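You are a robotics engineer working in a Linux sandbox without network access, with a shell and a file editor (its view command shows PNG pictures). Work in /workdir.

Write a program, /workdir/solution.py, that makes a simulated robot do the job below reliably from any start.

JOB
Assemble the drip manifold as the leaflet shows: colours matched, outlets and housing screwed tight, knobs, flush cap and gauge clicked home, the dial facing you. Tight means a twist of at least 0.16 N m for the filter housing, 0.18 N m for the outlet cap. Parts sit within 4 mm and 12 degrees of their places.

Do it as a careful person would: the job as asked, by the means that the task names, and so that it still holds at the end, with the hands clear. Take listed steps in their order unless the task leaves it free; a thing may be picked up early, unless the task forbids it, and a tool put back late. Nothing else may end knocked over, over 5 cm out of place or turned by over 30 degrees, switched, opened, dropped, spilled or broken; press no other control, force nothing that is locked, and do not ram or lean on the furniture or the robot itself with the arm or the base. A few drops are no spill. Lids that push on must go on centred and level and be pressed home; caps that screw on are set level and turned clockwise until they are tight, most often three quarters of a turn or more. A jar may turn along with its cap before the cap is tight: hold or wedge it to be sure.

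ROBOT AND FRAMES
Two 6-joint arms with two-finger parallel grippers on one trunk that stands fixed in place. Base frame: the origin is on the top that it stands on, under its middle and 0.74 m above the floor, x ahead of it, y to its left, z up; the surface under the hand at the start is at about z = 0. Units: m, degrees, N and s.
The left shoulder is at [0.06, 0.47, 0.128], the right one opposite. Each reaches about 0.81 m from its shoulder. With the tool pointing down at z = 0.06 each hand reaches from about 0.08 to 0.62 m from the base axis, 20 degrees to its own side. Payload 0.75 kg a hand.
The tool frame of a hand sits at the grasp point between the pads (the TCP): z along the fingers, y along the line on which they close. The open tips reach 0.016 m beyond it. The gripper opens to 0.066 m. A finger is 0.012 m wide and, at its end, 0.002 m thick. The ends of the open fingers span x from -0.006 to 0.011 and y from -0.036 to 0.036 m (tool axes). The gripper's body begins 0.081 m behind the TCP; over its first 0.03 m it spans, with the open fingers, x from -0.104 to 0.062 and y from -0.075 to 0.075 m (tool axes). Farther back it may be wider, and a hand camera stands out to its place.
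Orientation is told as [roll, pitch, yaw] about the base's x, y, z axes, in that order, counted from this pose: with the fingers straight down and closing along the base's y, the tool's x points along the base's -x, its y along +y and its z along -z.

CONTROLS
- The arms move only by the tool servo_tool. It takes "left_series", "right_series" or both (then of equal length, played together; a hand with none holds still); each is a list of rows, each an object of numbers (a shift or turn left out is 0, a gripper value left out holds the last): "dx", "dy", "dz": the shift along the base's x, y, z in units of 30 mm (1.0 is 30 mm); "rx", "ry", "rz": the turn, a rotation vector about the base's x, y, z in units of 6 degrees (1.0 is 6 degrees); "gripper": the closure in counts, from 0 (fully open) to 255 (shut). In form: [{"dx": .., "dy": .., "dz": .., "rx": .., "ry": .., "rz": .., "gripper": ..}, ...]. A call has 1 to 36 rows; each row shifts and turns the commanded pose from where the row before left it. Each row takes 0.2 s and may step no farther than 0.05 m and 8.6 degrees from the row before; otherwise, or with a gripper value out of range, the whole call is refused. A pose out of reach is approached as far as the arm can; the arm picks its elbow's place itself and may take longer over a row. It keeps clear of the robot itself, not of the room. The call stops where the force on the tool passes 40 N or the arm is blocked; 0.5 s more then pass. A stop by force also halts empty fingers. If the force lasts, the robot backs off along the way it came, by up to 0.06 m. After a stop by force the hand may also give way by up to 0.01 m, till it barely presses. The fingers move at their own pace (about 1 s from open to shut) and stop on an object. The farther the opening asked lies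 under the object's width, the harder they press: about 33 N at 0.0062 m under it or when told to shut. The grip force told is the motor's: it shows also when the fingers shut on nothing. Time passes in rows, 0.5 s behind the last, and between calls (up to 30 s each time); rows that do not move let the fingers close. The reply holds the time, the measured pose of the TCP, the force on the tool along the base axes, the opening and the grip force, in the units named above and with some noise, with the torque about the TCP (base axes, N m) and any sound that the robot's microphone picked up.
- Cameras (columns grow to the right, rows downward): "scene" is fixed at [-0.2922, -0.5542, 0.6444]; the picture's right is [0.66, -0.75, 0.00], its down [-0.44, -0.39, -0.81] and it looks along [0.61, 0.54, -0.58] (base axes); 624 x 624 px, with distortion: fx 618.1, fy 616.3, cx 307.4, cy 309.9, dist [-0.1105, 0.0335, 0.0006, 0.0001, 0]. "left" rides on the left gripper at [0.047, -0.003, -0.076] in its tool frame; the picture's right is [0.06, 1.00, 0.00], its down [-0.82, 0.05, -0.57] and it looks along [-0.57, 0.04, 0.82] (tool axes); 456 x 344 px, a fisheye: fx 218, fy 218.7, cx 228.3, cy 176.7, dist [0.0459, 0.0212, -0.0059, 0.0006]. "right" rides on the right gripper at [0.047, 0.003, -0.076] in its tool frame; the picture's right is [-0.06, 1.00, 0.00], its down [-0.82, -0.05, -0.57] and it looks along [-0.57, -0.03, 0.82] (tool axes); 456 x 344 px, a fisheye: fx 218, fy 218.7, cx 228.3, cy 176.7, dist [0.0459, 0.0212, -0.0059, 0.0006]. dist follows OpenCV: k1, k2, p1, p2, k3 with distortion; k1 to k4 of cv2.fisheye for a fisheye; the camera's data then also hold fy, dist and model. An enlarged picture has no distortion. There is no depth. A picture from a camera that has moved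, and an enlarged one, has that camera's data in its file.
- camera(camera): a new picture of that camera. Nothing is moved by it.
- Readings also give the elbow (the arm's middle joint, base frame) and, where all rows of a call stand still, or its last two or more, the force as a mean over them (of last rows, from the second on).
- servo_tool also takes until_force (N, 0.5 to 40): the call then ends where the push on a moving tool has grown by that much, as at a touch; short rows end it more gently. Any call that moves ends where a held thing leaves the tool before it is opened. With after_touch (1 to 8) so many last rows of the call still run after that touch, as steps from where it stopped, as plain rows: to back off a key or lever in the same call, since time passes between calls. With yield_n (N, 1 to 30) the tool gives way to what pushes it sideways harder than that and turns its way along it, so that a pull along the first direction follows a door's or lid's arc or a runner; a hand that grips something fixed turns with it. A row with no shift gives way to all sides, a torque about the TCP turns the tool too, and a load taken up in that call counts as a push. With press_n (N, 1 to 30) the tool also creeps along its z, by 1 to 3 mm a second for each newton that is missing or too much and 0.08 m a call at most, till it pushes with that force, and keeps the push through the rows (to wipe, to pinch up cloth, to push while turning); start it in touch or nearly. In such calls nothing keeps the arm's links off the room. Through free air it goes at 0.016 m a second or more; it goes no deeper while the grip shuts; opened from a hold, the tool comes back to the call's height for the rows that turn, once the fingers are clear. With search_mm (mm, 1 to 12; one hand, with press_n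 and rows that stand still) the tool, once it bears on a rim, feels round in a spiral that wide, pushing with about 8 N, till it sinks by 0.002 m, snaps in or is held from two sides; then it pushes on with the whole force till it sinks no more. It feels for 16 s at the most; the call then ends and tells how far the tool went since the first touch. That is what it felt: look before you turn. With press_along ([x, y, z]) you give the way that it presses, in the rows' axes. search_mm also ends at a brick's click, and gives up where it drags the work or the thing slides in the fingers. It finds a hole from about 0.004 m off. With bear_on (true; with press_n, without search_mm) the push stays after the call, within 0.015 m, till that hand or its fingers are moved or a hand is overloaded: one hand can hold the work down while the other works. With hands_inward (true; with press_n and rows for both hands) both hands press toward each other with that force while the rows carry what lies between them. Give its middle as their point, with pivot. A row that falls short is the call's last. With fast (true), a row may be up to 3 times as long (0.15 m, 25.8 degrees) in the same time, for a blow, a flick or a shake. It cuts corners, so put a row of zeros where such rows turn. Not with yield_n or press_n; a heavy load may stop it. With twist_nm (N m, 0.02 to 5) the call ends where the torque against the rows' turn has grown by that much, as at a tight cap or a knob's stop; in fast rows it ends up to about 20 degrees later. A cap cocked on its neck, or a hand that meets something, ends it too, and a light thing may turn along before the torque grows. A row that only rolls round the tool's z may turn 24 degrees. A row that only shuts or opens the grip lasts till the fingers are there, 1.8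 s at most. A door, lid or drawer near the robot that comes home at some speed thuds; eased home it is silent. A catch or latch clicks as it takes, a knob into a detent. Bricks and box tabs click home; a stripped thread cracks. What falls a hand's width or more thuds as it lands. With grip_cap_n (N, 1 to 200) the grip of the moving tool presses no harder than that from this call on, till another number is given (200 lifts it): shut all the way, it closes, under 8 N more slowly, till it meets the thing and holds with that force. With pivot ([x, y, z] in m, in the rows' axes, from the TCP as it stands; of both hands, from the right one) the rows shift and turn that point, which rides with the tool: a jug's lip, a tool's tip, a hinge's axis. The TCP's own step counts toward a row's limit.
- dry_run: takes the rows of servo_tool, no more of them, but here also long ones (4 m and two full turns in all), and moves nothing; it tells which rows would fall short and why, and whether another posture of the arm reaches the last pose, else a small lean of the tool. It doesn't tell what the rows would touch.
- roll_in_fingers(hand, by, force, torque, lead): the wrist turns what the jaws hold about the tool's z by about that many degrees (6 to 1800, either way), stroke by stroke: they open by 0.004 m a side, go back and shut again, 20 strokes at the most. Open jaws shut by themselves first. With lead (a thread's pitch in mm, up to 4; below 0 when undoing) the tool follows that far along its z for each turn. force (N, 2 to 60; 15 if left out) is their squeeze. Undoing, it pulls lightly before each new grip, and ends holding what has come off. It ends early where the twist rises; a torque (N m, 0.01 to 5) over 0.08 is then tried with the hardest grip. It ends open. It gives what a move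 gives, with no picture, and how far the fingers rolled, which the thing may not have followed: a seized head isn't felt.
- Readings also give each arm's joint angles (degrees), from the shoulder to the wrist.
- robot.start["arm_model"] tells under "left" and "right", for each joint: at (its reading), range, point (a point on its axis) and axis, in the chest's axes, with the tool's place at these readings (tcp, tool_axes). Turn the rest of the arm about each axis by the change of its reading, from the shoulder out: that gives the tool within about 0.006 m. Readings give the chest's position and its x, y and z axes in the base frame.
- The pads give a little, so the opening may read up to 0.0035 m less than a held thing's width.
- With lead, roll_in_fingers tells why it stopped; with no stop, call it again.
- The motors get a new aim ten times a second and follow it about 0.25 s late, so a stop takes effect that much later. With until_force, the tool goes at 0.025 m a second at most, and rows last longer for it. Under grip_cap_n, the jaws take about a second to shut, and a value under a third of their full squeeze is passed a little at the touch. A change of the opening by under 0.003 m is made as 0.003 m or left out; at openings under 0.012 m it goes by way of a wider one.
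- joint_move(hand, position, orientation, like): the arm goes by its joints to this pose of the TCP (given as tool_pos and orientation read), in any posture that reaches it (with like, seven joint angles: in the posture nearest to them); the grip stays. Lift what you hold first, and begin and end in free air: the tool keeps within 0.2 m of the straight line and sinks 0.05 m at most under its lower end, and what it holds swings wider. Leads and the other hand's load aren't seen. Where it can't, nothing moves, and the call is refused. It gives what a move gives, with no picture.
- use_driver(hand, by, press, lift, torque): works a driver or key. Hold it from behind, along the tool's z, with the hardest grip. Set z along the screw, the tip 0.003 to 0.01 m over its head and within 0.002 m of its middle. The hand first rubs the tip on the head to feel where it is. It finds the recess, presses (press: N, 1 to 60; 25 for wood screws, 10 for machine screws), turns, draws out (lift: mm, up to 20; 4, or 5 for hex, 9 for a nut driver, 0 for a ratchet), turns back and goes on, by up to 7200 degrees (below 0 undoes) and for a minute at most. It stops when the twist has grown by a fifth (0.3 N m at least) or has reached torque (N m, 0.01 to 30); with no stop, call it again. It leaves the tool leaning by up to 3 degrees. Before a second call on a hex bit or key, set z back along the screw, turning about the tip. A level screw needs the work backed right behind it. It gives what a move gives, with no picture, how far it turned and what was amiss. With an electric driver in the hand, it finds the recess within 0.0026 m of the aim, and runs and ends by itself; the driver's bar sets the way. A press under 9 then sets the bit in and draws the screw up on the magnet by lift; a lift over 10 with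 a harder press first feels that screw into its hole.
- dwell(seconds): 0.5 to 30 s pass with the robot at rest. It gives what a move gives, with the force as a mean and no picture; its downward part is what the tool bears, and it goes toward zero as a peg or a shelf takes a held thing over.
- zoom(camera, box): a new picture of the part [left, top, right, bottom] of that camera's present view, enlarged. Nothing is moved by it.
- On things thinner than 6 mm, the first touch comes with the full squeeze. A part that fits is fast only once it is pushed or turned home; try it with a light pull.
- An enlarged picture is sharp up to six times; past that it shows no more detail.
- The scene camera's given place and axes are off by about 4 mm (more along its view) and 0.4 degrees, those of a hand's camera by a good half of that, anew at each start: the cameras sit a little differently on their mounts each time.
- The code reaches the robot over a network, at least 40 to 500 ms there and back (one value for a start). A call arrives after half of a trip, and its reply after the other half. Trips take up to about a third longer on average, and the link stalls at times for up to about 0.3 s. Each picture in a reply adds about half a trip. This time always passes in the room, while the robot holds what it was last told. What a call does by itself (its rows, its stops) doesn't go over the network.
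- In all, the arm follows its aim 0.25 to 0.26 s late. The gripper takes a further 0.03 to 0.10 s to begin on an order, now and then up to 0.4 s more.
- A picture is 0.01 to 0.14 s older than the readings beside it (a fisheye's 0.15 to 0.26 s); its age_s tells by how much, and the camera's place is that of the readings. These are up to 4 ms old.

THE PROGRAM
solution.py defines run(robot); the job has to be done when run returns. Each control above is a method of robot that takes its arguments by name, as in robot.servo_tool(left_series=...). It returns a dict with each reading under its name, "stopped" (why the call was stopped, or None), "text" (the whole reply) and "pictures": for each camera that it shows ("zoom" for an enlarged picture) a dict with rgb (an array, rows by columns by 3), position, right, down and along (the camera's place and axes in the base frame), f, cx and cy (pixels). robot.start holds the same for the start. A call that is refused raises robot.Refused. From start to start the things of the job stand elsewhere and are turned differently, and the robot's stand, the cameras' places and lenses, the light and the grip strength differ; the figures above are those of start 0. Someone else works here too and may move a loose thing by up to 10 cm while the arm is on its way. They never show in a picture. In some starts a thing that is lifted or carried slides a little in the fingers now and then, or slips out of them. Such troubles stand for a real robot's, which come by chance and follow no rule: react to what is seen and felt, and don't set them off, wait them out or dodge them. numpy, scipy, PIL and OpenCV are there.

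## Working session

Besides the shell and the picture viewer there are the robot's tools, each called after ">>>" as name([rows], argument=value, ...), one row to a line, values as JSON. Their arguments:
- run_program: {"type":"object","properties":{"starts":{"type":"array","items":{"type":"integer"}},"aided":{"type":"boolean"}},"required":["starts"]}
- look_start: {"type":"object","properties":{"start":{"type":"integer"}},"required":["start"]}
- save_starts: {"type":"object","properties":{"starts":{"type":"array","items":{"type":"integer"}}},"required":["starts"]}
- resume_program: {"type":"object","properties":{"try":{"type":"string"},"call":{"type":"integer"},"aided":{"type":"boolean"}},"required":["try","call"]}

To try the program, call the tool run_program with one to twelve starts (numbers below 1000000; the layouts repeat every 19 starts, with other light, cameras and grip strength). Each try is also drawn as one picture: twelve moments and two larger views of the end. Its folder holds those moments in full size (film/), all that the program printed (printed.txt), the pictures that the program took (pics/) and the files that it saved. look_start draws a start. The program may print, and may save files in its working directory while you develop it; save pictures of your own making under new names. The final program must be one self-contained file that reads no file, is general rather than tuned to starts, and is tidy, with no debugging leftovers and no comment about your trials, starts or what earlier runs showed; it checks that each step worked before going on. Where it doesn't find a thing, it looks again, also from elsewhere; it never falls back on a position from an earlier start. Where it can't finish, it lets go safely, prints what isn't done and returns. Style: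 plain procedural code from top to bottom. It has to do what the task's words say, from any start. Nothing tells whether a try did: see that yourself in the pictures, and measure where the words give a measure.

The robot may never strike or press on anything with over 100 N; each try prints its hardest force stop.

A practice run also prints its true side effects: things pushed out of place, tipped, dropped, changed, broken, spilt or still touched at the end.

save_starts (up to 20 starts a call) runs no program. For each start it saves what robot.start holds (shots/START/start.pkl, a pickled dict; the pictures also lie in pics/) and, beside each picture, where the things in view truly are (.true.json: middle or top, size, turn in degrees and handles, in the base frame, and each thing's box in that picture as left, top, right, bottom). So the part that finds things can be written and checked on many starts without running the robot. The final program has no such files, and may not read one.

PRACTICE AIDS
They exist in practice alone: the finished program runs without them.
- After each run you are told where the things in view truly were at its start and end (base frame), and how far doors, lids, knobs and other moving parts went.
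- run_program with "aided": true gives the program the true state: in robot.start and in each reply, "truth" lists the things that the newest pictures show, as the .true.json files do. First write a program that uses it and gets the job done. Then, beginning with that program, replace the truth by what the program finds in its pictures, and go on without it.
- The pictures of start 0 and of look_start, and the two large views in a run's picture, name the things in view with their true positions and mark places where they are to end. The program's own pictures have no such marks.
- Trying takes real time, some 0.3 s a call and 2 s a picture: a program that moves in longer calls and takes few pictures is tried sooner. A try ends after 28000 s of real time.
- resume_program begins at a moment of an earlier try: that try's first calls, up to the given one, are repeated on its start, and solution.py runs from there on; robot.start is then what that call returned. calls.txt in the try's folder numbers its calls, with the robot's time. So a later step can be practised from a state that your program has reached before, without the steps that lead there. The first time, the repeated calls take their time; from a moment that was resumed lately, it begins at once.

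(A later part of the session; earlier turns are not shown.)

```bash
cd /workdir && ls && wc -l src/*.py exp/*.py dev/*.py && cat exp/e10.py exp/common.py
```

```text
build.py
dev
exp
pics
runs
shots
solution.py
src
start0
tmp
v.sh
    97 src/s1_math.py
   260 src/s2_vision.py
    59 src/s3_shapes.py
   166 src/s4_arm.py
    89 src/s5_sight.py
   254 src/s6_find.py
   134 src/s7_move.py
   120 src/s8_plan.py
   248 src/s9_handle.py
   157 src/sa_survey.py
    81 src/sb_run.py
     5 exp/common.py
    28 exp/e1.py
     5 exp/e10.py
    22 exp/e2.py
    14 exp/e3.py
    23 exp/e4.py
    11 exp/e5.py
    13 exp/e6.py
    11 exp/e7.py
    14 exp/e8.py
    10 exp/e9.py
    59 exp/skills.py
    32 dev/ba.py
    26 dev/ba1.py
    19 dev/ba2.py
    39 dev/ba3.py
    31 dev/ba4.py
    15 dev/ba5.py
    69 dev/base.py
    26 dev/coarse.py
    25 dev/fric.py
    56 dev/hooks.py
    28 dev/kin.py
    21 dev/lag.py
    15 dev/lg.py
    27 dev/mani.py
    30 dev/off.py
    20 dev/rec.py
    15 dev/t1.py
    15 dev/t10.py
     8 dev/t11.py
    11 dev/t12.py
    21 dev/t13.py
    21 dev/t14.py
    11 dev/t15.py
    16 dev/t16.py
    27 dev/t2.py
     7 dev/t3.py
    12 dev/t4.py
    13 dev/t5.py
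    29 dev/t6.py
     6 dev/t7.py
    37 dev/t8.py
    15 dev/t9.py
   135 dev/vis.py
  2758 total
def run(robot):
    job=new_job(robot); survey(job); DEV.checkpoint(job,'surveyed'); P=leaflet_steps(job)
    for k in {0:[6,10,0],2:[4,8],3:[12,13,14],7:[15,16,17]}[dev_start()%19]:
        try: fill(job,P[k]); DEV.checkpoint(job,'done %d'%k)
        except Trouble as t: DEV.log('TROUBLE',t); return
import pickle, json, glob, os
DEV.Solid=Solid; DEV.Record=Record
def dev_start(): return int(os.getcwd().split('start')[-1].split('_')[0])
def dev_resume(robot,run,call):
    job=Record(**pickle.load(open(glob.glob(f'/workdir/runs/{run:03d}_start{dev_start()}/cp/{call}.pkl')[0],'rb'))); job.robot=Rec(robot,call); return job
```

```bash
cd /workdir && cat src/s1_math.py src/s4_arm.py src/s7_move.py
```

```text
"""Assembles the drip manifold as its leaflet shows.

Every thing is described by a few rods and boxes. Their edges are matched with the hand cameras' pictures. That tells
where the parts lie, how they sit in the fingers and, from the manifold, where the hands truly are.
Poses are 4x4 matrices in metres, in the base frame. Shapes are given in millimetres.
"""
from collections import namedtuple

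import cv2
import numpy as np
from numpy.linalg import inv, norm
from scipy.optimize import minimize
from scipy.spatial.transform import Rotation

MM = 0.001
DEG = np.pi / 180
HANDS = ('left', 'right')


class Trouble(Exception):
    """A step did not work."""


class Record:
    """Named values."""

    def __init__(self, **values):
        vars(self).update(values)


# ---------------------------------------------------------------- poses

def unit(v):
    v = np.asarray(v, float)
    return v / (norm(v, axis=-1, keepdims=True) + 1e-15)


def shifted(x=0.0, y=0.0, z=0.0):
    pose = np.eye(4)
    pose[:3, 3] = x, y, z
    return pose


def turned(x=0.0, y=0.0, z=0.0):
    """The turn by a rotation vector."""
    pose = np.eye(4)
    pose[:3, :3] = cv2.Rodrigues(np.array([x, y, z], float))[0]
    return pose


def from_twist(twist):
    return shifted(*twist[:3]) @ turned(*twist[3:])


def to_twist(pose):
    return np.r_[pose[:3, 3], Rotation.from_matrix(pose[:3, :3]).as_rotvec()]


def difference(goal, pose):
    """Shift and turn, along the base's axes, that take pose to goal."""
    return np.r_[goal[:3, 3] - pose[:3, 3], Rotation.from_matrix(goal[:3, :3] @ pose[:3, :3].T).as_rotvec()]


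def carry(pose, points):
    return np.asarray(points, float) @ pose[:3, :3].T + pose[:3, 3]


def moved_to(pose, point):
    return shifted(*(point - pose[:3, 3])) @ pose


def turned_about(frame, angle):
    """The turn about a frame's z that looks clockwise from above."""
    return frame @ turned(z=-angle) @ inv(frame)


def wrap(angle):
    return (angle + np.pi) % (2 * np.pi) - np.pi


def heading(vector):
    return np.arctan2(vector[1], vector[0])


def angle_between(a, b):
    return np.arccos(np.clip(unit(a) @ unit(b), -1, 1))


def aligning(a, b):
    """The least turn that lays direction a on direction b."""
    return turned(*unit(np.cross(a, b)) * angle_between(a, b))


def pointing(point, yaw, lean=0.0):
    """A tool pose with the fingers down, then leaned so that they point ahead, along the yaw."""
    return shifted(*point) @ turned(z=yaw) @ turned(y=np.pi - lean)


# ---------------------------------------------------------------- the arms

GIVE = np.array([0.45, 0.455, 0.4, 1.3, 0.8, 2.5]) * DEG         # how far each joint trails its command, per N m
PLAY = GIVE * [[-0.25, -2.5, -1.7, -0.11, -0.33, -0.04], [0.3, 1.7, 1.4, 0.11, 0.35, 0.04]]      # by friction alone
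LOWEST = np.array([-170, -80, 20, -150, 18, -168]) * DEG         # joint angles as joints_for counts them
HIGHEST = np.array([170, 76, 160, 150, 118, 168]) * DEG
STILL = [{}]


def tool_reading(reply, hand):
    pose = shifted(*reply[hand + '_tool_pos'])
    pose[:3, :3] = Rotation.from_euler('xyz', reply[hand + '_orientation'], degrees=True).as_matrix() * (-1, 1, -1)
    return pose


def camera_reading(pic):
    pose = shifted(*pic['position'])
    pose[:3, :3] = Rotation.from_matrix(np.array([pic['right'], pic['down'], pic['along']]).T).as_matrix()
    return pose


def new_arm(start, hand):
    model, lens = start['arm_model'][hand], dict(start['pictures'][hand])
    shoulder, elbow, wrist = (np.array(model['point'][joint]) for joint in (1, 3, 5))
    lens['size'] = lens.pop('rgb').shape[1::-1]
    return Record(
        hand=hand, side=np.sign(shoulder[1]), shoulder=shoulder + start['chest position'], lens=lens,
        lengths=(norm(elbow - shoulder), norm(wrist - elbow), norm(model['tcp'] - wrist)),
        mount=inv(tool_reading(start, hand)) @ camera_reading(lens), errors=3 + 21 * HANDS.index(hand),
        held=None, gain=np.ones(3))


def pose_for(arm, joints):
    upper, fore, hand = arm.lengths
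    elbow = shifted(*arm.shoulder) @ turned(z=joints[0]) @ turned(y=joints[1]) @ shifted(z=upper)
    wrist = elbow @ turned(y=joints[2]) @ shifted(z=fore)
    return wrist @ turned(z=joints[3]) @ turned(y=joints[4]) @ turned(z=joints[5]) @ shifted(z=hand)


def joints_for(arm, pose):
    """Waist, shoulder, elbow, forearm roll, wrist pitch and wrist roll. Out of reach, the elbow is straight."""
    upper, fore, hand = arm.lengths
    wrist = pose[:3, 3] - hand * pose[:3, 2] - arm.shoulder
    elbow = np.arccos(np.clip((wrist @ wrist - upper ** 2 - fore ** 2) / (2 * upper * fore), -1, 1))
    shoulder = np.arctan2(norm(wrist[:2]), wrist[2]) - np.arctan2(fore * np.sin(elbow), upper + fore * np.cos(elbow))
    rest = (inv(turned(z=heading(wrist)) @ turned(y=shoulder + elbow)) @ pose)[:3, :3]
    return np.array([heading(wrist), shoulder, elbow, heading(rest[:, 2]), np.arccos(np.clip(rest[2, 2], -1, 1)),
                     np.arctan2(rest[2, 1], -rest[2, 0])])


def leeway(arm, pose):
    """How far the joints are from their limits. Below zero, the pose is out of reach."""
    joints = joints_for(arm, pose)
    return min((joints - LOWEST).min(), (HIGHEST - joints).min())


# The readings are off. A Kalman filter holds the manifold's x, y and yaw and, for each arm, the offsets of its joints
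# (6), of its base (3), of its camera (6) and a rest that changes as the arm moves (6).
ARM_DOUBT = np.r_[np.array([1, 0.6, 0.8, 2.5, 2, 3]) * DEG, 0.7 * MM, 0.7 * MM, 3 * MM,
                  np.full(3, 2.2 * MM), np.full(3, 0.25 * DEG), np.full(3, 0.6 * MM), np.full(3, 0.15 * DEG)]


def true_tool(arm, reading, errors):
    own = errors[arm.errors:]
    return shifted(*own[6:9]) @ pose_for(arm, joints_for(arm, reading) + own[:6]) @ from_twist(own[15:21])


def true_mount(arm, errors):
    return arm.mount @ from_twist(errors[arm.errors + 9:arm.errors + 15])


def true_board(errors):
    return shifted(*errors[:2]) @ turned(z=errors[2])


def tool_pose(job, arm):
    return true_tool(arm, tool_reading(job.reply, arm.hand), job.errors)


def reading_for(job, arm, pose):
    own = job.errors[arm.errors:]
    return pose_for(arm, joints_for(arm, shifted(*-own[6:9]) @ pose @ inv(from_twist(own[15:21]))) - own[:6])


def note_reply(job, reply):
    """Keeps the newest readings. The passing part of an arm's error fades with the way that it has gone."""
    for arm in job.arms:
        way = difference(tool_reading(reply, arm.hand), tool_reading(job.reply, arm.hand))
        fade = np.ones(len(job.errors))
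        passing = slice(arm.errors + 15, arm.errors + 21)
        fade[passing] = np.exp(-norm(way[:3]) / 0.15 - norm(way[3:]) / 1.0)
        job.errors *= fade
        job.doubt *= np.outer(fade, fade)
        job.doubt[passing, passing] += np.diag((1 - fade[passing] ** 2) * ARM_DOUBT[15:] ** 2)
    job.reply = reply


def row_of(step):
    return dict(zip(('dx', 'dy', 'dz', 'rx', 'ry', 'rz'), map(float, np.r_[step[:3] / 0.03, step[3:] / (6 * DEG)])))


def against_sag(arm, joints):
    """The pose to command so that the arm's own weight leaves the joints at these angles."""
    outward = pose_for(arm, joints)[:2, 2] @ (np.cos(joints[0]), np.sin(joints[0]))
    elbow = 0.47 * np.sin(joints[1] + joints[2]) + 0.3 * outward
    return pose_for(arm, joints - np.array([0, 0.84 * np.sin(joints[1]) + elbow, elbow, 0, 0, 0]) * DEG)


def rows_through(arm, commands, stride=0.045, turn=8.4):
    """Rows that lead the joints' commands from the first set of angles through the others."""
    rows, poses = [], [against_sag(arm, command) for command in commands]
    for here, there in zip(poses, poses[1:]):
        step = difference(there, here)
        count = int(np.ceil(max(norm(step[:3]) / stride, norm(step[3:]) / (turn * DEG), 1e-6)))
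        rows += [row_of(step / count)] * count
    return rows


def servo(job, arm, rows, **options):
    """Plays rows. Returns why the call stopped, if it did."""
    for first in range(0, len(rows), 36):
        note_reply(job, job.robot.servo_tool(**{arm.hand + '_series': rows[first:first + 36]}, **options))
        job.heard += job.reply.get('heard', '')
        if job.reply['stopped'] or job.reply.get('heard'):  #D
            DEV.log('   reply:', job.reply['stopped'], '| heard', job.reply.get('heard'))  #D
        if arm.held and 'left the tool' in (job.reply['stopped'] or ''):
            raise Trouble('the %s left the fingers' % arm.held.kind)
        if job.reply['stopped']:
            break
    return job.reply['stopped']


def joints_at(job, arm, pose):
    return joints_for(arm, reading_for(job, arm, pose))


def joint_state(job, arm):
    """The joints' angles and, reckoned from the motors' torque, how far their commands lead them."""
    joints = joints_for(arm, tool_reading(job.reply, arm.hand))
    wrists = [pose_for(arm, joints + step) @ shifted(z=-arm.lengths[2]) for step in np.eye(7, 6, -1) * 1e-6]
    slopes = np.array([difference(wrist, wrists[0]) for wrist in wrists[1:]]) / 1e-6
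    force = job.reply.get(arm.hand + '_mean force', job.reply[arm.hand + '_ft_force'])
    lead = -GIVE * (slopes @ np.r_[force, job.reply[arm.hand + '_wrist_torque']])
    return joints, 0.4 * lead + 0.6 * np.clip(lead, *PLAY)


def commands_for(job, arm, path):
    """The present command, and those that take the joints along a path in spite of their friction."""
    here, lead = joint_state(job, arm)
    commands = [here + lead]
    for there in path:
        here, lead = there, np.clip(lead + 6 * (there - here), *PLAY)
        commands.append(there + lead)
    return commands


def follow(job, arm, poses, stride=0.045, **options):
    commands = commands_for(job, arm, [joints_at(job, arm, pose) for pose in poses])
    return servo(job, arm, rows_through(arm, commands, stride) + STILL, **options)


def relax(job, arm):
    """Takes the command back to where the arm is, so that it presses no more."""
    joints, lead = joint_state(job, arm)
    servo(job, arm, rows_through(arm, [joints + lead, joints]))
# ---------------------------------------------------------------- moving about

# The gripper's rail, its camera, the bracket opposite and the wrist, as boxes in the tool's frame (mm).
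HAND_BOXES = [(-25, 25, -75, 75, -105, -81), (30, 62, -12, 12, -95, -68), (-104, -25, -22, 22, -150, -86),
              (-35, 35, -35, 35, -230, -105)]
HAND_BODY = np.array([(x, y, z) for x0, x1, y0, y1, z0, z1 in HAND_BOXES for x in np.linspace(x0, x1, 4)
                      for y in np.linspace(y0, y1, 2 + (y1 - y0) // 20) for z in np.linspace(z0, z1, 3)]) * MM
TIP = 0.016
OVERHEAD = 0.165
RUN_UP = np.array([0.5, 1.2, 1.0, 0.6, 0.8, 0.6]) * DEG
SHOULDER = np.eye(6)[1]


def hand_points(opening):
    """Points on the hand's surface, in the tool's frame."""
    points = [HAND_BODY]
    for hull in FINGER:
        levels = np.array(hull)[::-1]
        z = np.linspace(levels[0, 0], levels[-1, 0], 12)
        width, inner, outer = (np.interp(z, levels[:, 0], column) for column in levels.T[1:])
        points += [np.c_[x * width, side * (opening / 2 / MM + face), z] * MM
                   for x in (-1, 0, 1) for face in (inner, outer) for side in (-1, 1)]
    return np.vstack(points)


def shape_points(shape):
    """Points on a shape's surface."""
    around = np.arange(8) * np.pi / 4
    ring = np.c_[np.cos(around), np.sin(around)]
    return np.vstack([carry(solid.frame, np.c_[ring if solid.round else ring.round(), np.full(8, z)])
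                      for solid in shape for z in (-1, 0, 1)])


def clearance(points, solids, enough=0.012):
    """The least distance between points and solids, as far as it is under what is enough."""
    frames = np.array([solid.frame for solid in solids])
    extent = abs(frames[:, :3, :3]).sum(2) + enough
    near = ((frames[:, :3, 3] + extent > points.min(0)) & (frames[:, :3, 3] - extent < points.max(0))).all(1)
    for number in np.flatnonzero(near):
        halves = norm(frames[number, :3, :3], axis=0)
        local = abs((points - frames[number, :3, 3]) @ (frames[number, :3, :3] / halves))
        beyond = local - halves
        if solids[number].round:
            beyond[:, :2] = (norm(local[:, :2], axis=1) - halves[0])[:, None] * (1, 0) - (0, 1)
        enough = min(enough, (norm(np.maximum(beyond, 0), axis=1) + np.minimum(beyond.max(1), 0)).min())
    return enough


def obstacles(job, but=None):
    """Everything that stands on the table, except one thing."""
    solids = placed(job.manifold, true_board(job.errors)) + job.fixtures
    return solids + [solid for thing in job.things if thing is not but and not thing.arm
                     for solid in placed(thing.shape, pose_of(job, thing))]


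def grip_row(opening):
    return {'gripper': float(np.clip((0.066 - opening) / 0.00026, 0, 255))}


def set_grip(job, arm, opening, force=200):
    servo(job, arm, [grip_row(opening)], grip_cap_n=force)
    return job.reply[arm.hand + '_opening']


def within_reach(arm, pose):
    """The pose, drawn towards the middle of the arm's range until the arm can take it."""
    outward = unit((pose[:3, 3] - arm.shoulder) * (1, 1, 0))
    for shift in np.arange(0, 0.2, 0.005):
        for tried in (shifted(*-shift * outward) @ pose, shifted(*shift * outward) @ pose):
            if leeway(arm, tried) >= 0:
                return tried
    return pose


def raised(arm, pose, height):
    return within_reach(arm, shifted(z=height) @ pose)


def overhead(arm, pose):
    """The pose, raised until hand and load pass over everything."""
    points = hand_points(0.066)
    if arm.held:
        points = np.vstack([points, carry(arm.held.pose, shape_points(arm.held.shape))])
    return raised(arm, pose, max(0, OVERHEAD - carry(pose, points)[:, 2].min()))


def upward(arm, pose):
    """Poses on the way from a pose to the height for travelling."""
    top = overhead(arm, pose)
    return [raised(arm, pose, height) for height in np.arange(0.04, top[2, 3] - pose[2, 3] - 0.01, 0.04)] + [top]


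def travel(job, arm, goal, opening=None):
    """Goes up, across and down to a pose. The fingers open or close on the way across."""
    rise, descent = upward(arm, tool_pose(job, arm)), upward(arm, goal)[::-1]
    first, last = joints_for(arm, rise[-1]), joints_for(arm, descent[0])
    shares = np.linspace(0, 1, 2 + int(abs(last - first).max() / (15 * DEG)))[1:-1]
    across = [overhead(arm, pose_for(arm, first + share * (last - first))) for share in shares]
    commands = commands_for(job, arm, [joints_at(job, arm, pose) for pose in rise + across + descent + [goal]])
    rows = rows_through(arm, commands, 0.049) + STILL
    if opening is not None:
        rows[len(rise)] = dict(rows[len(rise)], **grip_row(opening))
    if servo(job, arm, rows):
        raise Trouble('the %s arm was stopped on its way: %s' % (arm.hand, job.reply['stopped']))


def approach(job, arm, goal, back=0.02, again=False, stride=0.005):
    """Friction swallows small moves and fast ones scatter. So this one takes a run-up from above and arrives slowly."""
    there = joints_at(job, arm, goal)
    run_up = there - joints_at(job, arm, raised(arm, goal, back))
    run_up = np.where(run_up < -0.3 * RUN_UP, -1, 1) * np.maximum(abs(run_up), RUN_UP)
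    lead = joint_state(job, arm)[1] if again else np.where(run_up > 0, PLAY[1], PLAY[0])
    rows = rows_through(arm, commands_for(job, arm, [there - run_up]) + [there - run_up + lead])
    rows.insert(-1, {})
    if servo(job, arm, rows + rows_through(arm, [there - run_up + lead, there + lead], stride) + STILL):
        raise Trouble('the %s hand met something: %s' % (arm.hand, job.reply['stopped']))


def dip(job, arm, depth):
    """Lowers the tool a little by the shoulder alone, which keeps it best on its line."""
    joints, lead = joint_state(job, arm)
    angle = depth / norm((tool_pose(job, arm)[:3, 3] - arm.shoulder)[:2]) + max(0, PLAY[1, 1] - lead[1])
    servo(job, arm, rows_through(arm, [joints + lead, joints + lead + SHOULDER * angle], 0.005) + STILL)


def make_way(job, arm):
    """Takes the other arm to its own side."""
    other = job.arms[arm is job.arms[0]]
    if norm(tool_pose(job, other)[:3, 3] - rest_pose(other)[:3, 3]) > 0.05:
        travel(job, other, rest_pose(other))


def rest_pose(arm):
    return pointing((0.31, 0.5 * arm.side, 0.24), 0)
```

```bash
cd /workdir && cat src/s8_plan.py src/sb_run.py
```

```text
# ---------------------------------------------------------------- planning a move

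# How a kind of thing is gripped, standing and otherwise: its width there and the fingertips' height on it (mm).
GRIPS = {'knob': ((24.8, 3.5), (24.8, 8)), 'insert': ((25, 18), (25, 20.5)), 'cap': ((36, 7), (36, 12)),
         'screen': ((25, 42), (25, 40)), 'housing': ((45, 35), (45, 35)), 'flush cap': ((22, 3.5), (22, 8)),
         'gauge': ((20.4, 42), (44, 45)), 'marker': ((4, 79), (44, 85))}
SPINS = [turned(z=spin * DEG) for spin in range(0, 360, 15)]
STROKE = 45 * DEG


def grasps_of(thing):
    """Tool poses in the thing's frame. Flat things are taken by their faces where they stand, else by their edges."""
    tips = GRIPS[thing.kind][not is_upright(thing.pose)][1] * MM
    yaws = (0,) if thing.kind in ROUND else (90, -90) if is_upright(thing.pose) else (0, 180)
    for yaw in np.array(yaws) * DEG:
        for lean in np.arange(-150, 151, 7.5) * DEG:
            if is_upright(thing.pose):
                yield pointing((0, 0, tips + 0.006 * abs(np.sin(lean))), yaw, lean) @ shifted(z=-TIP)
            else:
                yield pointing((0, 0, tips), yaw, lean) @ shifted(z=0.003 - TIP)


def alike(thing, pose):
    """The poses in which a thing looks the same and can be gripped with the fingers level."""
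    if thing.kind not in ROUND:
        return [pose]
    return [pose @ spin for spin in (SPINS if abs(pose[2, 2]) > 0.9 else SPINS[::12])]


def above_table(tool):
    """The pose, raised if need be so that the fingertips stay off the table."""
    lowest = carry(tool, [(-0.006, 0, TIP), (0.006, 0, TIP)])[:, 2].min()
    return shifted(z=max(0, 0.001 - lowest)) @ tool


def in_range(arm, tool, entry=0.0):
    """Whether the arm reaches a pose, and the same so much higher, with a little to spare."""
    spare = unit((tool[:3, 3] - arm.shoulder) * (1, 1, 0)) * 0.005 + (0, 0, entry)
    return min(leeway(arm, tool), leeway(arm, shifted(*spare) @ tool)) > 0


def room_for(arm, solids, tool, hand):
    """The least room that the hand has on its way down to a pose."""
    points = np.vstack([carry(raised(arm, tool, height), hand) for height in (0, 0.03, 0.07, 0.12)])
    return min(clearance(points, solids), carry(tool, HAND_BODY)[:, 2].min() - 0.006)


def best_frame(arm, solids, frames, grasp, hand, place=None):
    """The cost of the best of several poses for a thing in this grasp, and that pose."""
    options, best = [], (np.inf, None)
    for frame in frames:
        tool = above_table(frame @ grasp)
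        tilt = angle_between(tool[:3, 2], (0, 0, -1))
        if tilt > 67 * DEG or not in_range(arm, tool, place.entry + 0.008 if place else 0.02):
            continue
        if place and place.twist and not all(in_range(arm, turned_about(frame, by) @ tool) for by in (-STROKE, STROKE)):
            continue
        joints = joints_for(arm, tool)
        facing = heading(-tool[:, 0]) if place else joints[5]
        options.append(((tilt / (15 * DEG)) ** 2 + 0.6 * abs(facing) + 0.5 * abs(joints[3]), frame, tool))
    for cost, frame, tool in sorted(options, key=lambda option: option[0]):
        if cost >= best[0]:
            break
        room = room_for(arm, solids, tool, hand)
        cost += ((0.012 - room) / 0.003) ** 2
        if room > 0.0015 and cost < best[0]:
            best = cost, frame
    return best


def plan_move(job, arms, thing, frames, place=None):
    """The best arm and grasp for taking a thing to one of these poses, if there is any."""
    solids, pose, best = obstacles(job, thing), pose_of(job, thing), None
    width = GRIPS[thing.kind][not is_upright(thing.pose)][0] * MM
    opening = min(width + 0.02, 0.066)
    taking, leaving = hand_points(opening), hand_points(min(width + 0.01, 0.066))
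    grasps = [(sum((angle_between((frame @ grasp)[:3, 2], (0, 0, -1)) / (15 * DEG)) ** 2 for frame in (pose, frames[0])),
               grasp) for grasp in grasps_of(thing)]
    for least, grasp in sorted(grasps, key=lambda option: option[0]):
        if least > (best.cost if best else 42):
            break
        for arm in arms:
            cost, start = best_frame(arm, solids, alike(thing, pose), grasp, taking)
            more, end = best_frame(arm, solids, frames, grasp, leaving, place) if cost < np.inf else (np.inf, None)
            if cost + more < (best.cost if best else np.inf):
                best = Record(cost=cost + more, arm=arm, thing=thing, grasp=grasp, start=start, end=end, width=width,
                              opening=opening, room=room_for(arm, solids, end @ grasp, leaving),
                              tilt=angle_between((end @ grasp)[:3, 2], (0, 0, -1)))
    return best


def free_spots(job, thing, arm):
    """Spots on the table with room round them and within an arm's easy reach, the best first."""
    solids, spots = obstacles(job, thing), []
    here = pose_of(job, thing)[:3, 3]
    near = here if norm((here - arm.shoulder)[:2]) < 0.5 else (0.22, 0)
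    for x in np.arange(0.1, 0.5, 0.02):
        for y in np.arange(-0.4, 0.41, 0.02):
            if 0.24 < np.hypot(x - arm.shoulder[0], y - arm.shoulder[1]) < 0.55:
                room = clearance(np.array([(x, y, 0.01), (x, y, 0.06)]), solids, 0.07)
                if room > 0.035:
                    spots.append((np.hypot(x - near[0], y - near[1]) - 3 * room, x, y))
    return [shifted(x, y) for _, x, y in sorted(spots)]


def plan_setting_down(job, thing, arm, tilt):
    """A move to a spot from which this arm can take the thing on. If it is to lie, its upper end is towards the arm."""
    plans, rest = [], resting(thing.shape, turned(y=tilt * DEG))
    for rank, spot in enumerate(free_spots(job, thing, arm)[:28:4]):
        frames = [spot @ spin @ rest for spin in SPINS]
        if tilt:
            frames = [frame for frame in frames if frame[:2, 2] @ unit((arm.shoulder - spot[:3, 3])[:2]) > 0.8]
        plan = plan_move(job, job.arms, thing, frames)
        if plan:
            plans.append((plan.cost + rank / 2, rank, plan))
            if plan.room > 0.008 and plan.tilt < 10 * DEG + abs(np.arccos(pose_of(job, thing)[2, 2]) - abs(tilt) * DEG) / 2:
                break
    return min(plans)[2] if plans else None


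# ---------------------------------------------------------------- the job

def new_place(base, kind, colour, x, y, seat, mouth, bears=None, entry=None, click=0, twist=0, any_yaw=None):
    """Heights (mm) of the part's lower end: at home, at the rim, where it first bears, and clear of everything."""
    pose = shifted(x * MM, y * MM, seat * MM)
    frames = [pose @ spin for spin in SPINS] if kind in ROUND or any_yaw else [pose]
    return Record(base=base, kind=kind, colour=colour, frames=frames, frame=pose, thing=None, click=click, twist=twist,
                  mouth=(mouth - seat) * MM, bears=((bears or seat) - seat) * MM, entry=((entry or mouth) - seat) * MM)


def leaflet_steps(job):
    """The places on the manifold, in the leaflet's order."""
    board, lines = job.board, list(zip(job.labels, LINES))
    return ([new_place(board, 'knob', None, VALVE_X, y, 48, 56, 49, click=28) for _, y in lines]
            + [new_place(board, 'insert', colour, 0, y, 62, 78) for colour, y in lines]
            + [new_place(board, 'cap', None, 0, y, 66, 87, 74, twist=0.25) for _, y in lines]
            + [new_place(board, 'screen', None, 0, FILTER_Y, 63, 74.2),
               new_place(board, 'housing', None, 0, FILTER_Y, 63, 74.2, 70, 121, twist=0.25),
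               new_place(board, 'flush cap', None, 0, FILTER_Y, 123, 131, 124, click=28),
               new_place(board, 'gauge', None, 0, PORT_Y, 57.5, 72.2, 60, click=28)]
            + [new_place(board, 'marker', colour, RAIL_X, y, 22, 42.3) for colour, y in lines])


def serving_arms(job, place):
    """The arms that reach a place well, the nearer one first."""
    def distance(arm):
        return norm((seat_of(job, place)[:3, 3] - arm.shoulder)[:2])

    near, far = sorted(job.arms, key=distance)
    limit = 0.56 if place.twist else 0.62 if place.kind in ROUND else 0.8
    return [near, far] if distance(far) < limit else [near]


def plan_mounting(job, thing, place):
    frames = [pose_of(job, place.base) @ frame for frame in place.frames]
    return plan_move(job, serving_arms(job, place), thing, frames, place)


def carry_out(job, plan, place=None):
    if place:
        place.frame = inv(pose_of(job, place.base)) @ plan.end
    take(job, plan)
    if place:
        mount(job, plan.arm, place)
    else:
        set_down(job, plan.arm, plan.end)


def prepare(job, thing, place):
    """Brings a thing a step nearer to standing where the arm that mounts it can take it."""
    pose, arm, lying = pose_of(job, thing), serving_arms(job, place)[0], max(KINDS[thing.kind][1][:2], key=abs)
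    plan = None
    if thing.kind in ROUND and pose[2, 2] > -0.7:
        plan = plan_setting_down(job, thing, arm, 0)
    elif thing.kind == 'gauge' and not is_upright(pose):
        stand = max((other for other in job.things if other.kind == 'stand'), key=lambda other: other.trust)
        holder = new_place(stand, 'gauge', None, 0, 0, 3, 18, any_yaw=True)
        plan = plan_mounting(job, thing, holder)
        if plan:
            return carry_out(job, plan, holder)
        arm = serving_arms(job, holder)[0]
    if not plan and not is_upright(pose):
        plan = plan_setting_down(job, thing, arm, lying)
    if not plan:
        raise Trouble('there is no way to take the %s' % thing.kind)
    carry_out(job, plan)


def fill(job, place):
    """Gets the right thing into a place."""
    for _ in range(4):
        arm = serving_arms(job, place)[0]
        things = [thing for thing in job.things
                  if (thing.kind, thing.colour) == (place.kind, place.colour) and thing.base is not job.board]
        if not things:
            raise Trouble('no %s is to be seen' % place.kind)
        thing = min(things, key=lambda thing: norm(middle_of(job, thing) - arm.shoulder) + 3 * max(0.8 - thing.trust, 0))
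        plan = is_upright(pose_of(job, thing)) and plan_mounting(job, thing, place)
        if plan and (plan.tilt < 25 * DEG or thing.kind not in ROUND):
            return carry_out(job, plan, place)
        prepare(job, thing, place)
```

```bash
cd /workdir && cat src/s9_handle.py
```

```text
# ---------------------------------------------------------------- taking and setting down

HOVER = 0.06
DOWN = [0, 0, -1]


def close_up(job, arm, thing, margin=0.025):
    radius = norm(np.ptp(shape_points(thing.shape), axis=0)) / 2 + margin
    return take_picture(job, arm, middle_of(job, thing), radius)


def check_in_hand(job, arm, pic):
    """Measures how the held thing sits in the fingers. Tells how well it matched."""
    thing = arm.held
    doubt = spread((2.5, 1, 2), (1.5, 3, 1.5), inv(thing.pose) @ shifted(z=TIP))
    fit = find_shape(pic, thing.shape, pic['tool'] @ thing.pose, backdrop_for(job, thing), doubt)
    DEV.case(job, arm, pic, 'hand ' + thing.kind); DEV.keep(pic); DEV.show(pic, 'hand ' + thing.kind)  #D
    if fit.match > 0.3:
        thing.pose = thing.pose @ from_twist(fit.twist)
    DEV.log('in hand', to_twist(thing.pose @ arm.grasp) / np.r_[[MM] * 3, [DEG] * 3], 'match', fit.match, fit.count)  #D
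    return fit.match


def take(job, plan):
    """Grips a thing as planned, after a close look at it, and lifts it."""
    arm, thing = plan.arm, plan.thing
    thing.pose = thing.pose @ inv(pose_of(job, thing)) @ plan.start
    DEV.log('TAKE', thing.colour, thing.kind, arm.hand, plan.start[:3, 3], 'cost', plan.cost, 'tilt', plan.tilt / DEG, 'room', plan.room / MM, 't', job.reply['clock'])  #D

    def grasp():
        return above_table(pose_of(job, thing) @ plan.grasp)

    make_way(job, arm)
    travel(job, arm, raised(arm, grasp(), HOVER), plan.opening)
    pic = take_picture(job, arm)
    scan(job, arm, pic)
    DEV.case(job, arm, pic, 'hover ' + thing.kind); DEV.show(pic, 'hover ' + thing.kind)  #D
    if thing not in job.things or (abs(difference(pose_of(job, thing), plan.start)) > np.repeat((0.02, 0.4), 3)).any():
        raise Trouble('the %s is not where it was' % thing.kind)
    for attempt in range(4):
        pic = close_up(job, arm, thing)
        DEV.case(job, arm, pic, 'look ' + thing.kind, i=job.things.index(thing))  #D
        match = refine(job, pic, thing, 2 if attempt else 3)
        miss = difference(grasp(), tool_pose(job, arm))
        DEV.show(pic, 'look ' + thing.kind); DEV.log('look', match, 'miss', miss[:3] / MM, miss[3:] / DEG)  #D
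        if norm(miss[:2]) < 0.002 + 0.0005 * attempt and abs(miss[2]) < 0.0025:
            break
        if attempt == 0 and (match < 0.25 or room_for(arm, obstacles(job, thing), grasp(), hand_points(plan.opening)) < 0):
            thing.trust -= 0.3
            raise Trouble('the %s cannot be taken as planned' % thing.kind)
        approach(job, arm, shifted(z=0 if attempt else 0.001) @ grasp(), 0.02 if attempt else 0.03, attempt > 0)
    width = set_grip(job, arm, 0)
    DEV.state(job, arm, 'shut')  #D
    if not max(plan.width - 0.005, 0.0005) < width < plan.width + 0.003:
        set_grip(job, arm, plan.opening)
        thing.trust -= 0.3
        raise Trouble('the fingers did not get hold of the %s' % thing.kind)
    thing.pose = inv(tool_pose(job, arm)) @ pose_of(job, thing)
    thing.pose = shifted(y=-carry(thing.pose, plan.grasp[:3, 3])[1]) @ thing.pose
    thing.arm, thing.base, arm.held, arm.grasp, arm.width = arm, None, thing, plan.grasp, plan.width
    follow(job, arm, [raised(arm, tool_pose(job, arm), height) for height in (0.015, 0.03, 0.05)], 0.02)
    check_in_hand(job, arm, close_up(job, arm, thing))


def loosen(job, arm, base, pose):
    """Opens the fingers round the held thing, which then rests in a base, or on the table, at this pose."""
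    thing = arm.held
    relax(job, arm)
    thing.arm, thing.base, thing.pose, arm.held = None, base, pose, None
    set_grip(job, arm, arm.width + 0.011)


def withdraw(job, arm):
    follow(job, arm, [raised(arm, tool_pose(job, arm), height) for height in (0.015, 0.035, HOVER)], 0.025)


def set_down(job, arm, frame):
    """Lowers the held thing on to the table and lets go of it there."""
    thing = arm.held
    travel(job, arm, raised(arm, frame @ inv(thing.pose), 0.04))
    check_in_hand(job, arm, close_up(job, arm, thing))
    approach(job, arm, shifted(z=0.004) @ within_reach(arm, frame @ inv(thing.pose)), 0.025)
    dip(job, arm, pose_of(job, thing)[2, 3] - frame[2, 3] + 0.004)
    DEV.state(job, arm, 'down', (pose_of(job, thing)[:3, 3] - frame[:3, 3]) / MM)  #D
    loosen(job, arm, None, moved_to(frame, np.r_[pose_of(job, thing)[:2, 3], frame[2, 3]]))
    thing.trust = 0.7
    withdraw(job, arm)


# ---------------------------------------------------------------- mounting

def seat_of(job, place):
    return pose_of(job, place.base) @ place.frame


def offset_from(job, place, thing):
    """Where a thing's lower end is, told from where it belongs."""
    return (inv(seat_of(job, place)) @ pose_of(job, thing))[:3, 3]


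def over_seat(job, arm, place, height):
    """The tool's pose that holds its load so high over the seat."""
    return shifted(z=height) @ seat_of(job, place) @ inv(arm.held.pose)


def sight_base(job, arm, place, pic):
    found = sight_board(job, arm, pic) if place.base is job.board else refine(job, pic, place.base) > 0.3
    DEV.keep(pic)  #D
    return found


def line_up(job, arm, place, height, tolerance):
    """Brings the held thing closely over its place, by what one picture shows of both."""
    for attempt in range(6):
        gap = 0.0045 if attempt else 0.007
        approach(job, arm, within_reach(arm, over_seat(job, arm, place, height + gap)), again=attempt > 0)
        if attempt in (0, 3):
            pic = take_picture(job, arm, carry(seat_of(job, place), (0, 0, height + 0.01)), 0.06)
            sight_base(job, arm, place, pic)
            check_in_hand(job, arm, pic)
        offset = offset_from(job, place, arm.held)
        DEV.log('line up', offset / MM - (0, 0, height / MM))  #D
        if norm(offset[:2]) < tolerance * (1 + attempt / 8):
            return


def sink(job, arm, place):
    """Lowers the held thing till it bears where it should. If it catches on a rim, feels for the way in."""
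    def height():
        return offset_from(job, place, arm.held)[2]

    aim, searches = height(), 0
    for _ in range(12):
        step = min(0.008, max(height() - place.bears, 0) + 0.003)
        dip(job, arm, step)
        aim -= step
        DEV.state(job, arm, 'dip', offset_from(job, place, arm.held) / MM, 'aim', aim / MM)  #D
        if height() < place.bears + 0.002:
            return True
        if height() - aim > 0.0045:
            if searches == 2:
                break
            servo(job, arm, STILL * 3, press_n=8, press_along=DOWN, search_mm=4)
            DEV.state(job, arm, 'searched', offset_from(job, place, arm.held) / MM)  #D
            aim, searches = height(), searches + 1
            if aim < place.bears + 0.002:
                return True
    return False


def press(job, arm, force):
    """Presses straight down. Tells whether something clicked."""
    servo(job, arm, STILL * 14, press_n=force, press_along=DOWN)
    DEV.state(job, arm, 'pressed', force)  #D
    return 'snap' in job.heard or 'click' in job.heard


def free_turn(job, arm, place, tool, sense):
    """How far the hand can go round the seat's axis, clockwise (1) or back (-1)."""
    solids, hand = obstacles(job, place.thing), hand_points(min(arm.width + 0.011, 0.066))
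    for angle in np.arange(5, 305, 5) * DEG:
        turned_tool = turned_about(seat_of(job, place), sense * angle) @ tool
        if (leeway(arm, turned_tool) < 0.5 * DEG or sense * joints_for(arm, turned_tool)[5] > 158 * DEG
                or clearance(carry(turned_tool, hand), solids) < 0.002):
            break
    return angle - 5 * DEG


def go_round(job, arm, place, angle, pitch, push, **options):
    """Turns the hand about the seat's axis, following a thread. Tells how far it got."""
    tool, seat = tool_pose(job, arm), seat_of(job, place)
    path = [shifted(z=-pitch * by / (2 * np.pi)) @ turned_about(seat, by) @ tool
            for by in np.linspace(0, angle, 2 + int(abs(angle) / (8.3 * DEG)))[1:]]
    commands = commands_for(job, arm, [joints_at(job, arm, pose) for pose in path])
    commands[1:] = [command + SHOULDER * push for command in commands[1:]]
    servo(job, arm, rows_through(arm, commands, turn=8.55) + STILL, **options)
    return angle + wrap(-difference(tool_pose(job, arm), path[-1])[5])


def screw(job, arm, place):
    """Turns the held thing clockwise, stroke by stroke, till it is tight."""
    thing, total = arm.held, 0
    for _ in range(16):
        span = free_turn(job, arm, place, tool_pose(job, arm), 1)
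        total += go_round(job, arm, place, span, PITCH, 0.3 * DEG, twist_nm=place.twist)
        height = offset_from(job, place, thing)[2]
        DEV.state(job, arm, 'stroke', span / DEG, 'total', total / DEG, offset_from(job, place, thing) / MM, job.reply['stopped'])  #D
        if job.reply['stopped']:
            DEV.checkpoint(job, 'twisted')  #D
            return True
        loosen(job, arm, place.base, place.frame @ shifted(z=height))
        go_round(job, arm, place, -free_turn(job, arm, place, tool_pose(job, arm), -1), 0, 0)
        sight_board(job, arm, take_picture(job, arm))
        spin = heading((inv(seat_of(job, place)) @ tool_pose(job, arm) @ inv(arm.grasp))[:, 0])
        frame = seat_of(job, place) @ shifted(z=height) @ turned(z=spin)
        for attempt in range(3):
            miss = difference(frame @ arm.grasp, tool_pose(job, arm))
            DEV.log('regrip', miss[:3] / MM, miss[3:] / DEG)  #D
            if norm(miss[:2]) < 0.0015 and abs(miss[2]) < 0.003 and norm(miss[3:]) < 3 * DEG:
                break
            approach(job, arm, frame @ arm.grasp, 0.012, attempt > 0)
        set_grip(job, arm, 0, SCREW_GRIP)
        thing.arm, thing.base, thing.pose, arm.held = arm, None, inv(tool_pose(job, arm)) @ frame, thing
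    return False


PITCH = 0.0035
SCREW_GRIP = 200


def inspect(job, arm, place):
    """Looks at a thing that was put in its place. Tells how high it sits, or None if it is not seen there."""
    thing, pic = place.thing, close_up(job, arm, place.thing, 0.035)
    sight_base(job, arm, place, pic)
    DEV.case(job, arm, pic, 'check ' + thing.kind, i=job.things.index(thing))  #D
    fit = find_shape(pic, thing.shape, pose_of(job, thing), backdrop_for(job, thing),
                     spread((0.5, 0.5, 3), (1.5, 1.5, 0.01 if thing.kind in ROUND else 5)))
    DEV.keep(pic); DEV.show(pic, 'check ' + thing.kind); DEV.log('check', fit.match, fit.count, to_twist(inv(seat_of(job, place)) @ fit.pose) / np.r_[[MM] * 3, [DEG] * 3])  #D
    return (inv(seat_of(job, place)) @ fit.pose)[2, 3] if fit.match > 0.25 else None


def mount(job, arm, place):
    """Puts the held thing in its place, clicks or screws it home and checks it."""
    thing = place.thing = arm.held
    travel(job, arm, raised(arm, over_seat(job, arm, place, place.entry), 0.03))
    pic = take_picture(job, arm)
    sight_base(job, arm, place, pic)
    DEV.show(pic, 'base'); DEV.checkpoint(job, 'over ' + thing.kind)  #D
    job.heard = ''
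    for attempt in range(3):
        if place.entry > place.mouth:
            line_up(job, arm, place, place.entry, 0.003)
        line_up(job, arm, place, place.mouth, 0.0009)
        if sink(job, arm, place):
            break
        relax(job, arm)
        follow(job, arm, [within_reach(arm, over_seat(job, arm, place, place.entry + 0.015))], 0.02)
    else:
        raise Trouble('the %s would not go in' % thing.kind)
    if place.click:
        press(job, arm, place.click)
        DEV.log('after press', offset_from(job, place, thing) / MM)  #D
    if place.twist:
        screw(job, arm, place)
    if arm.held:
        loosen(job, arm, place.base, place.frame)
    withdraw(job, arm)
    inspect(job, arm, place)
```

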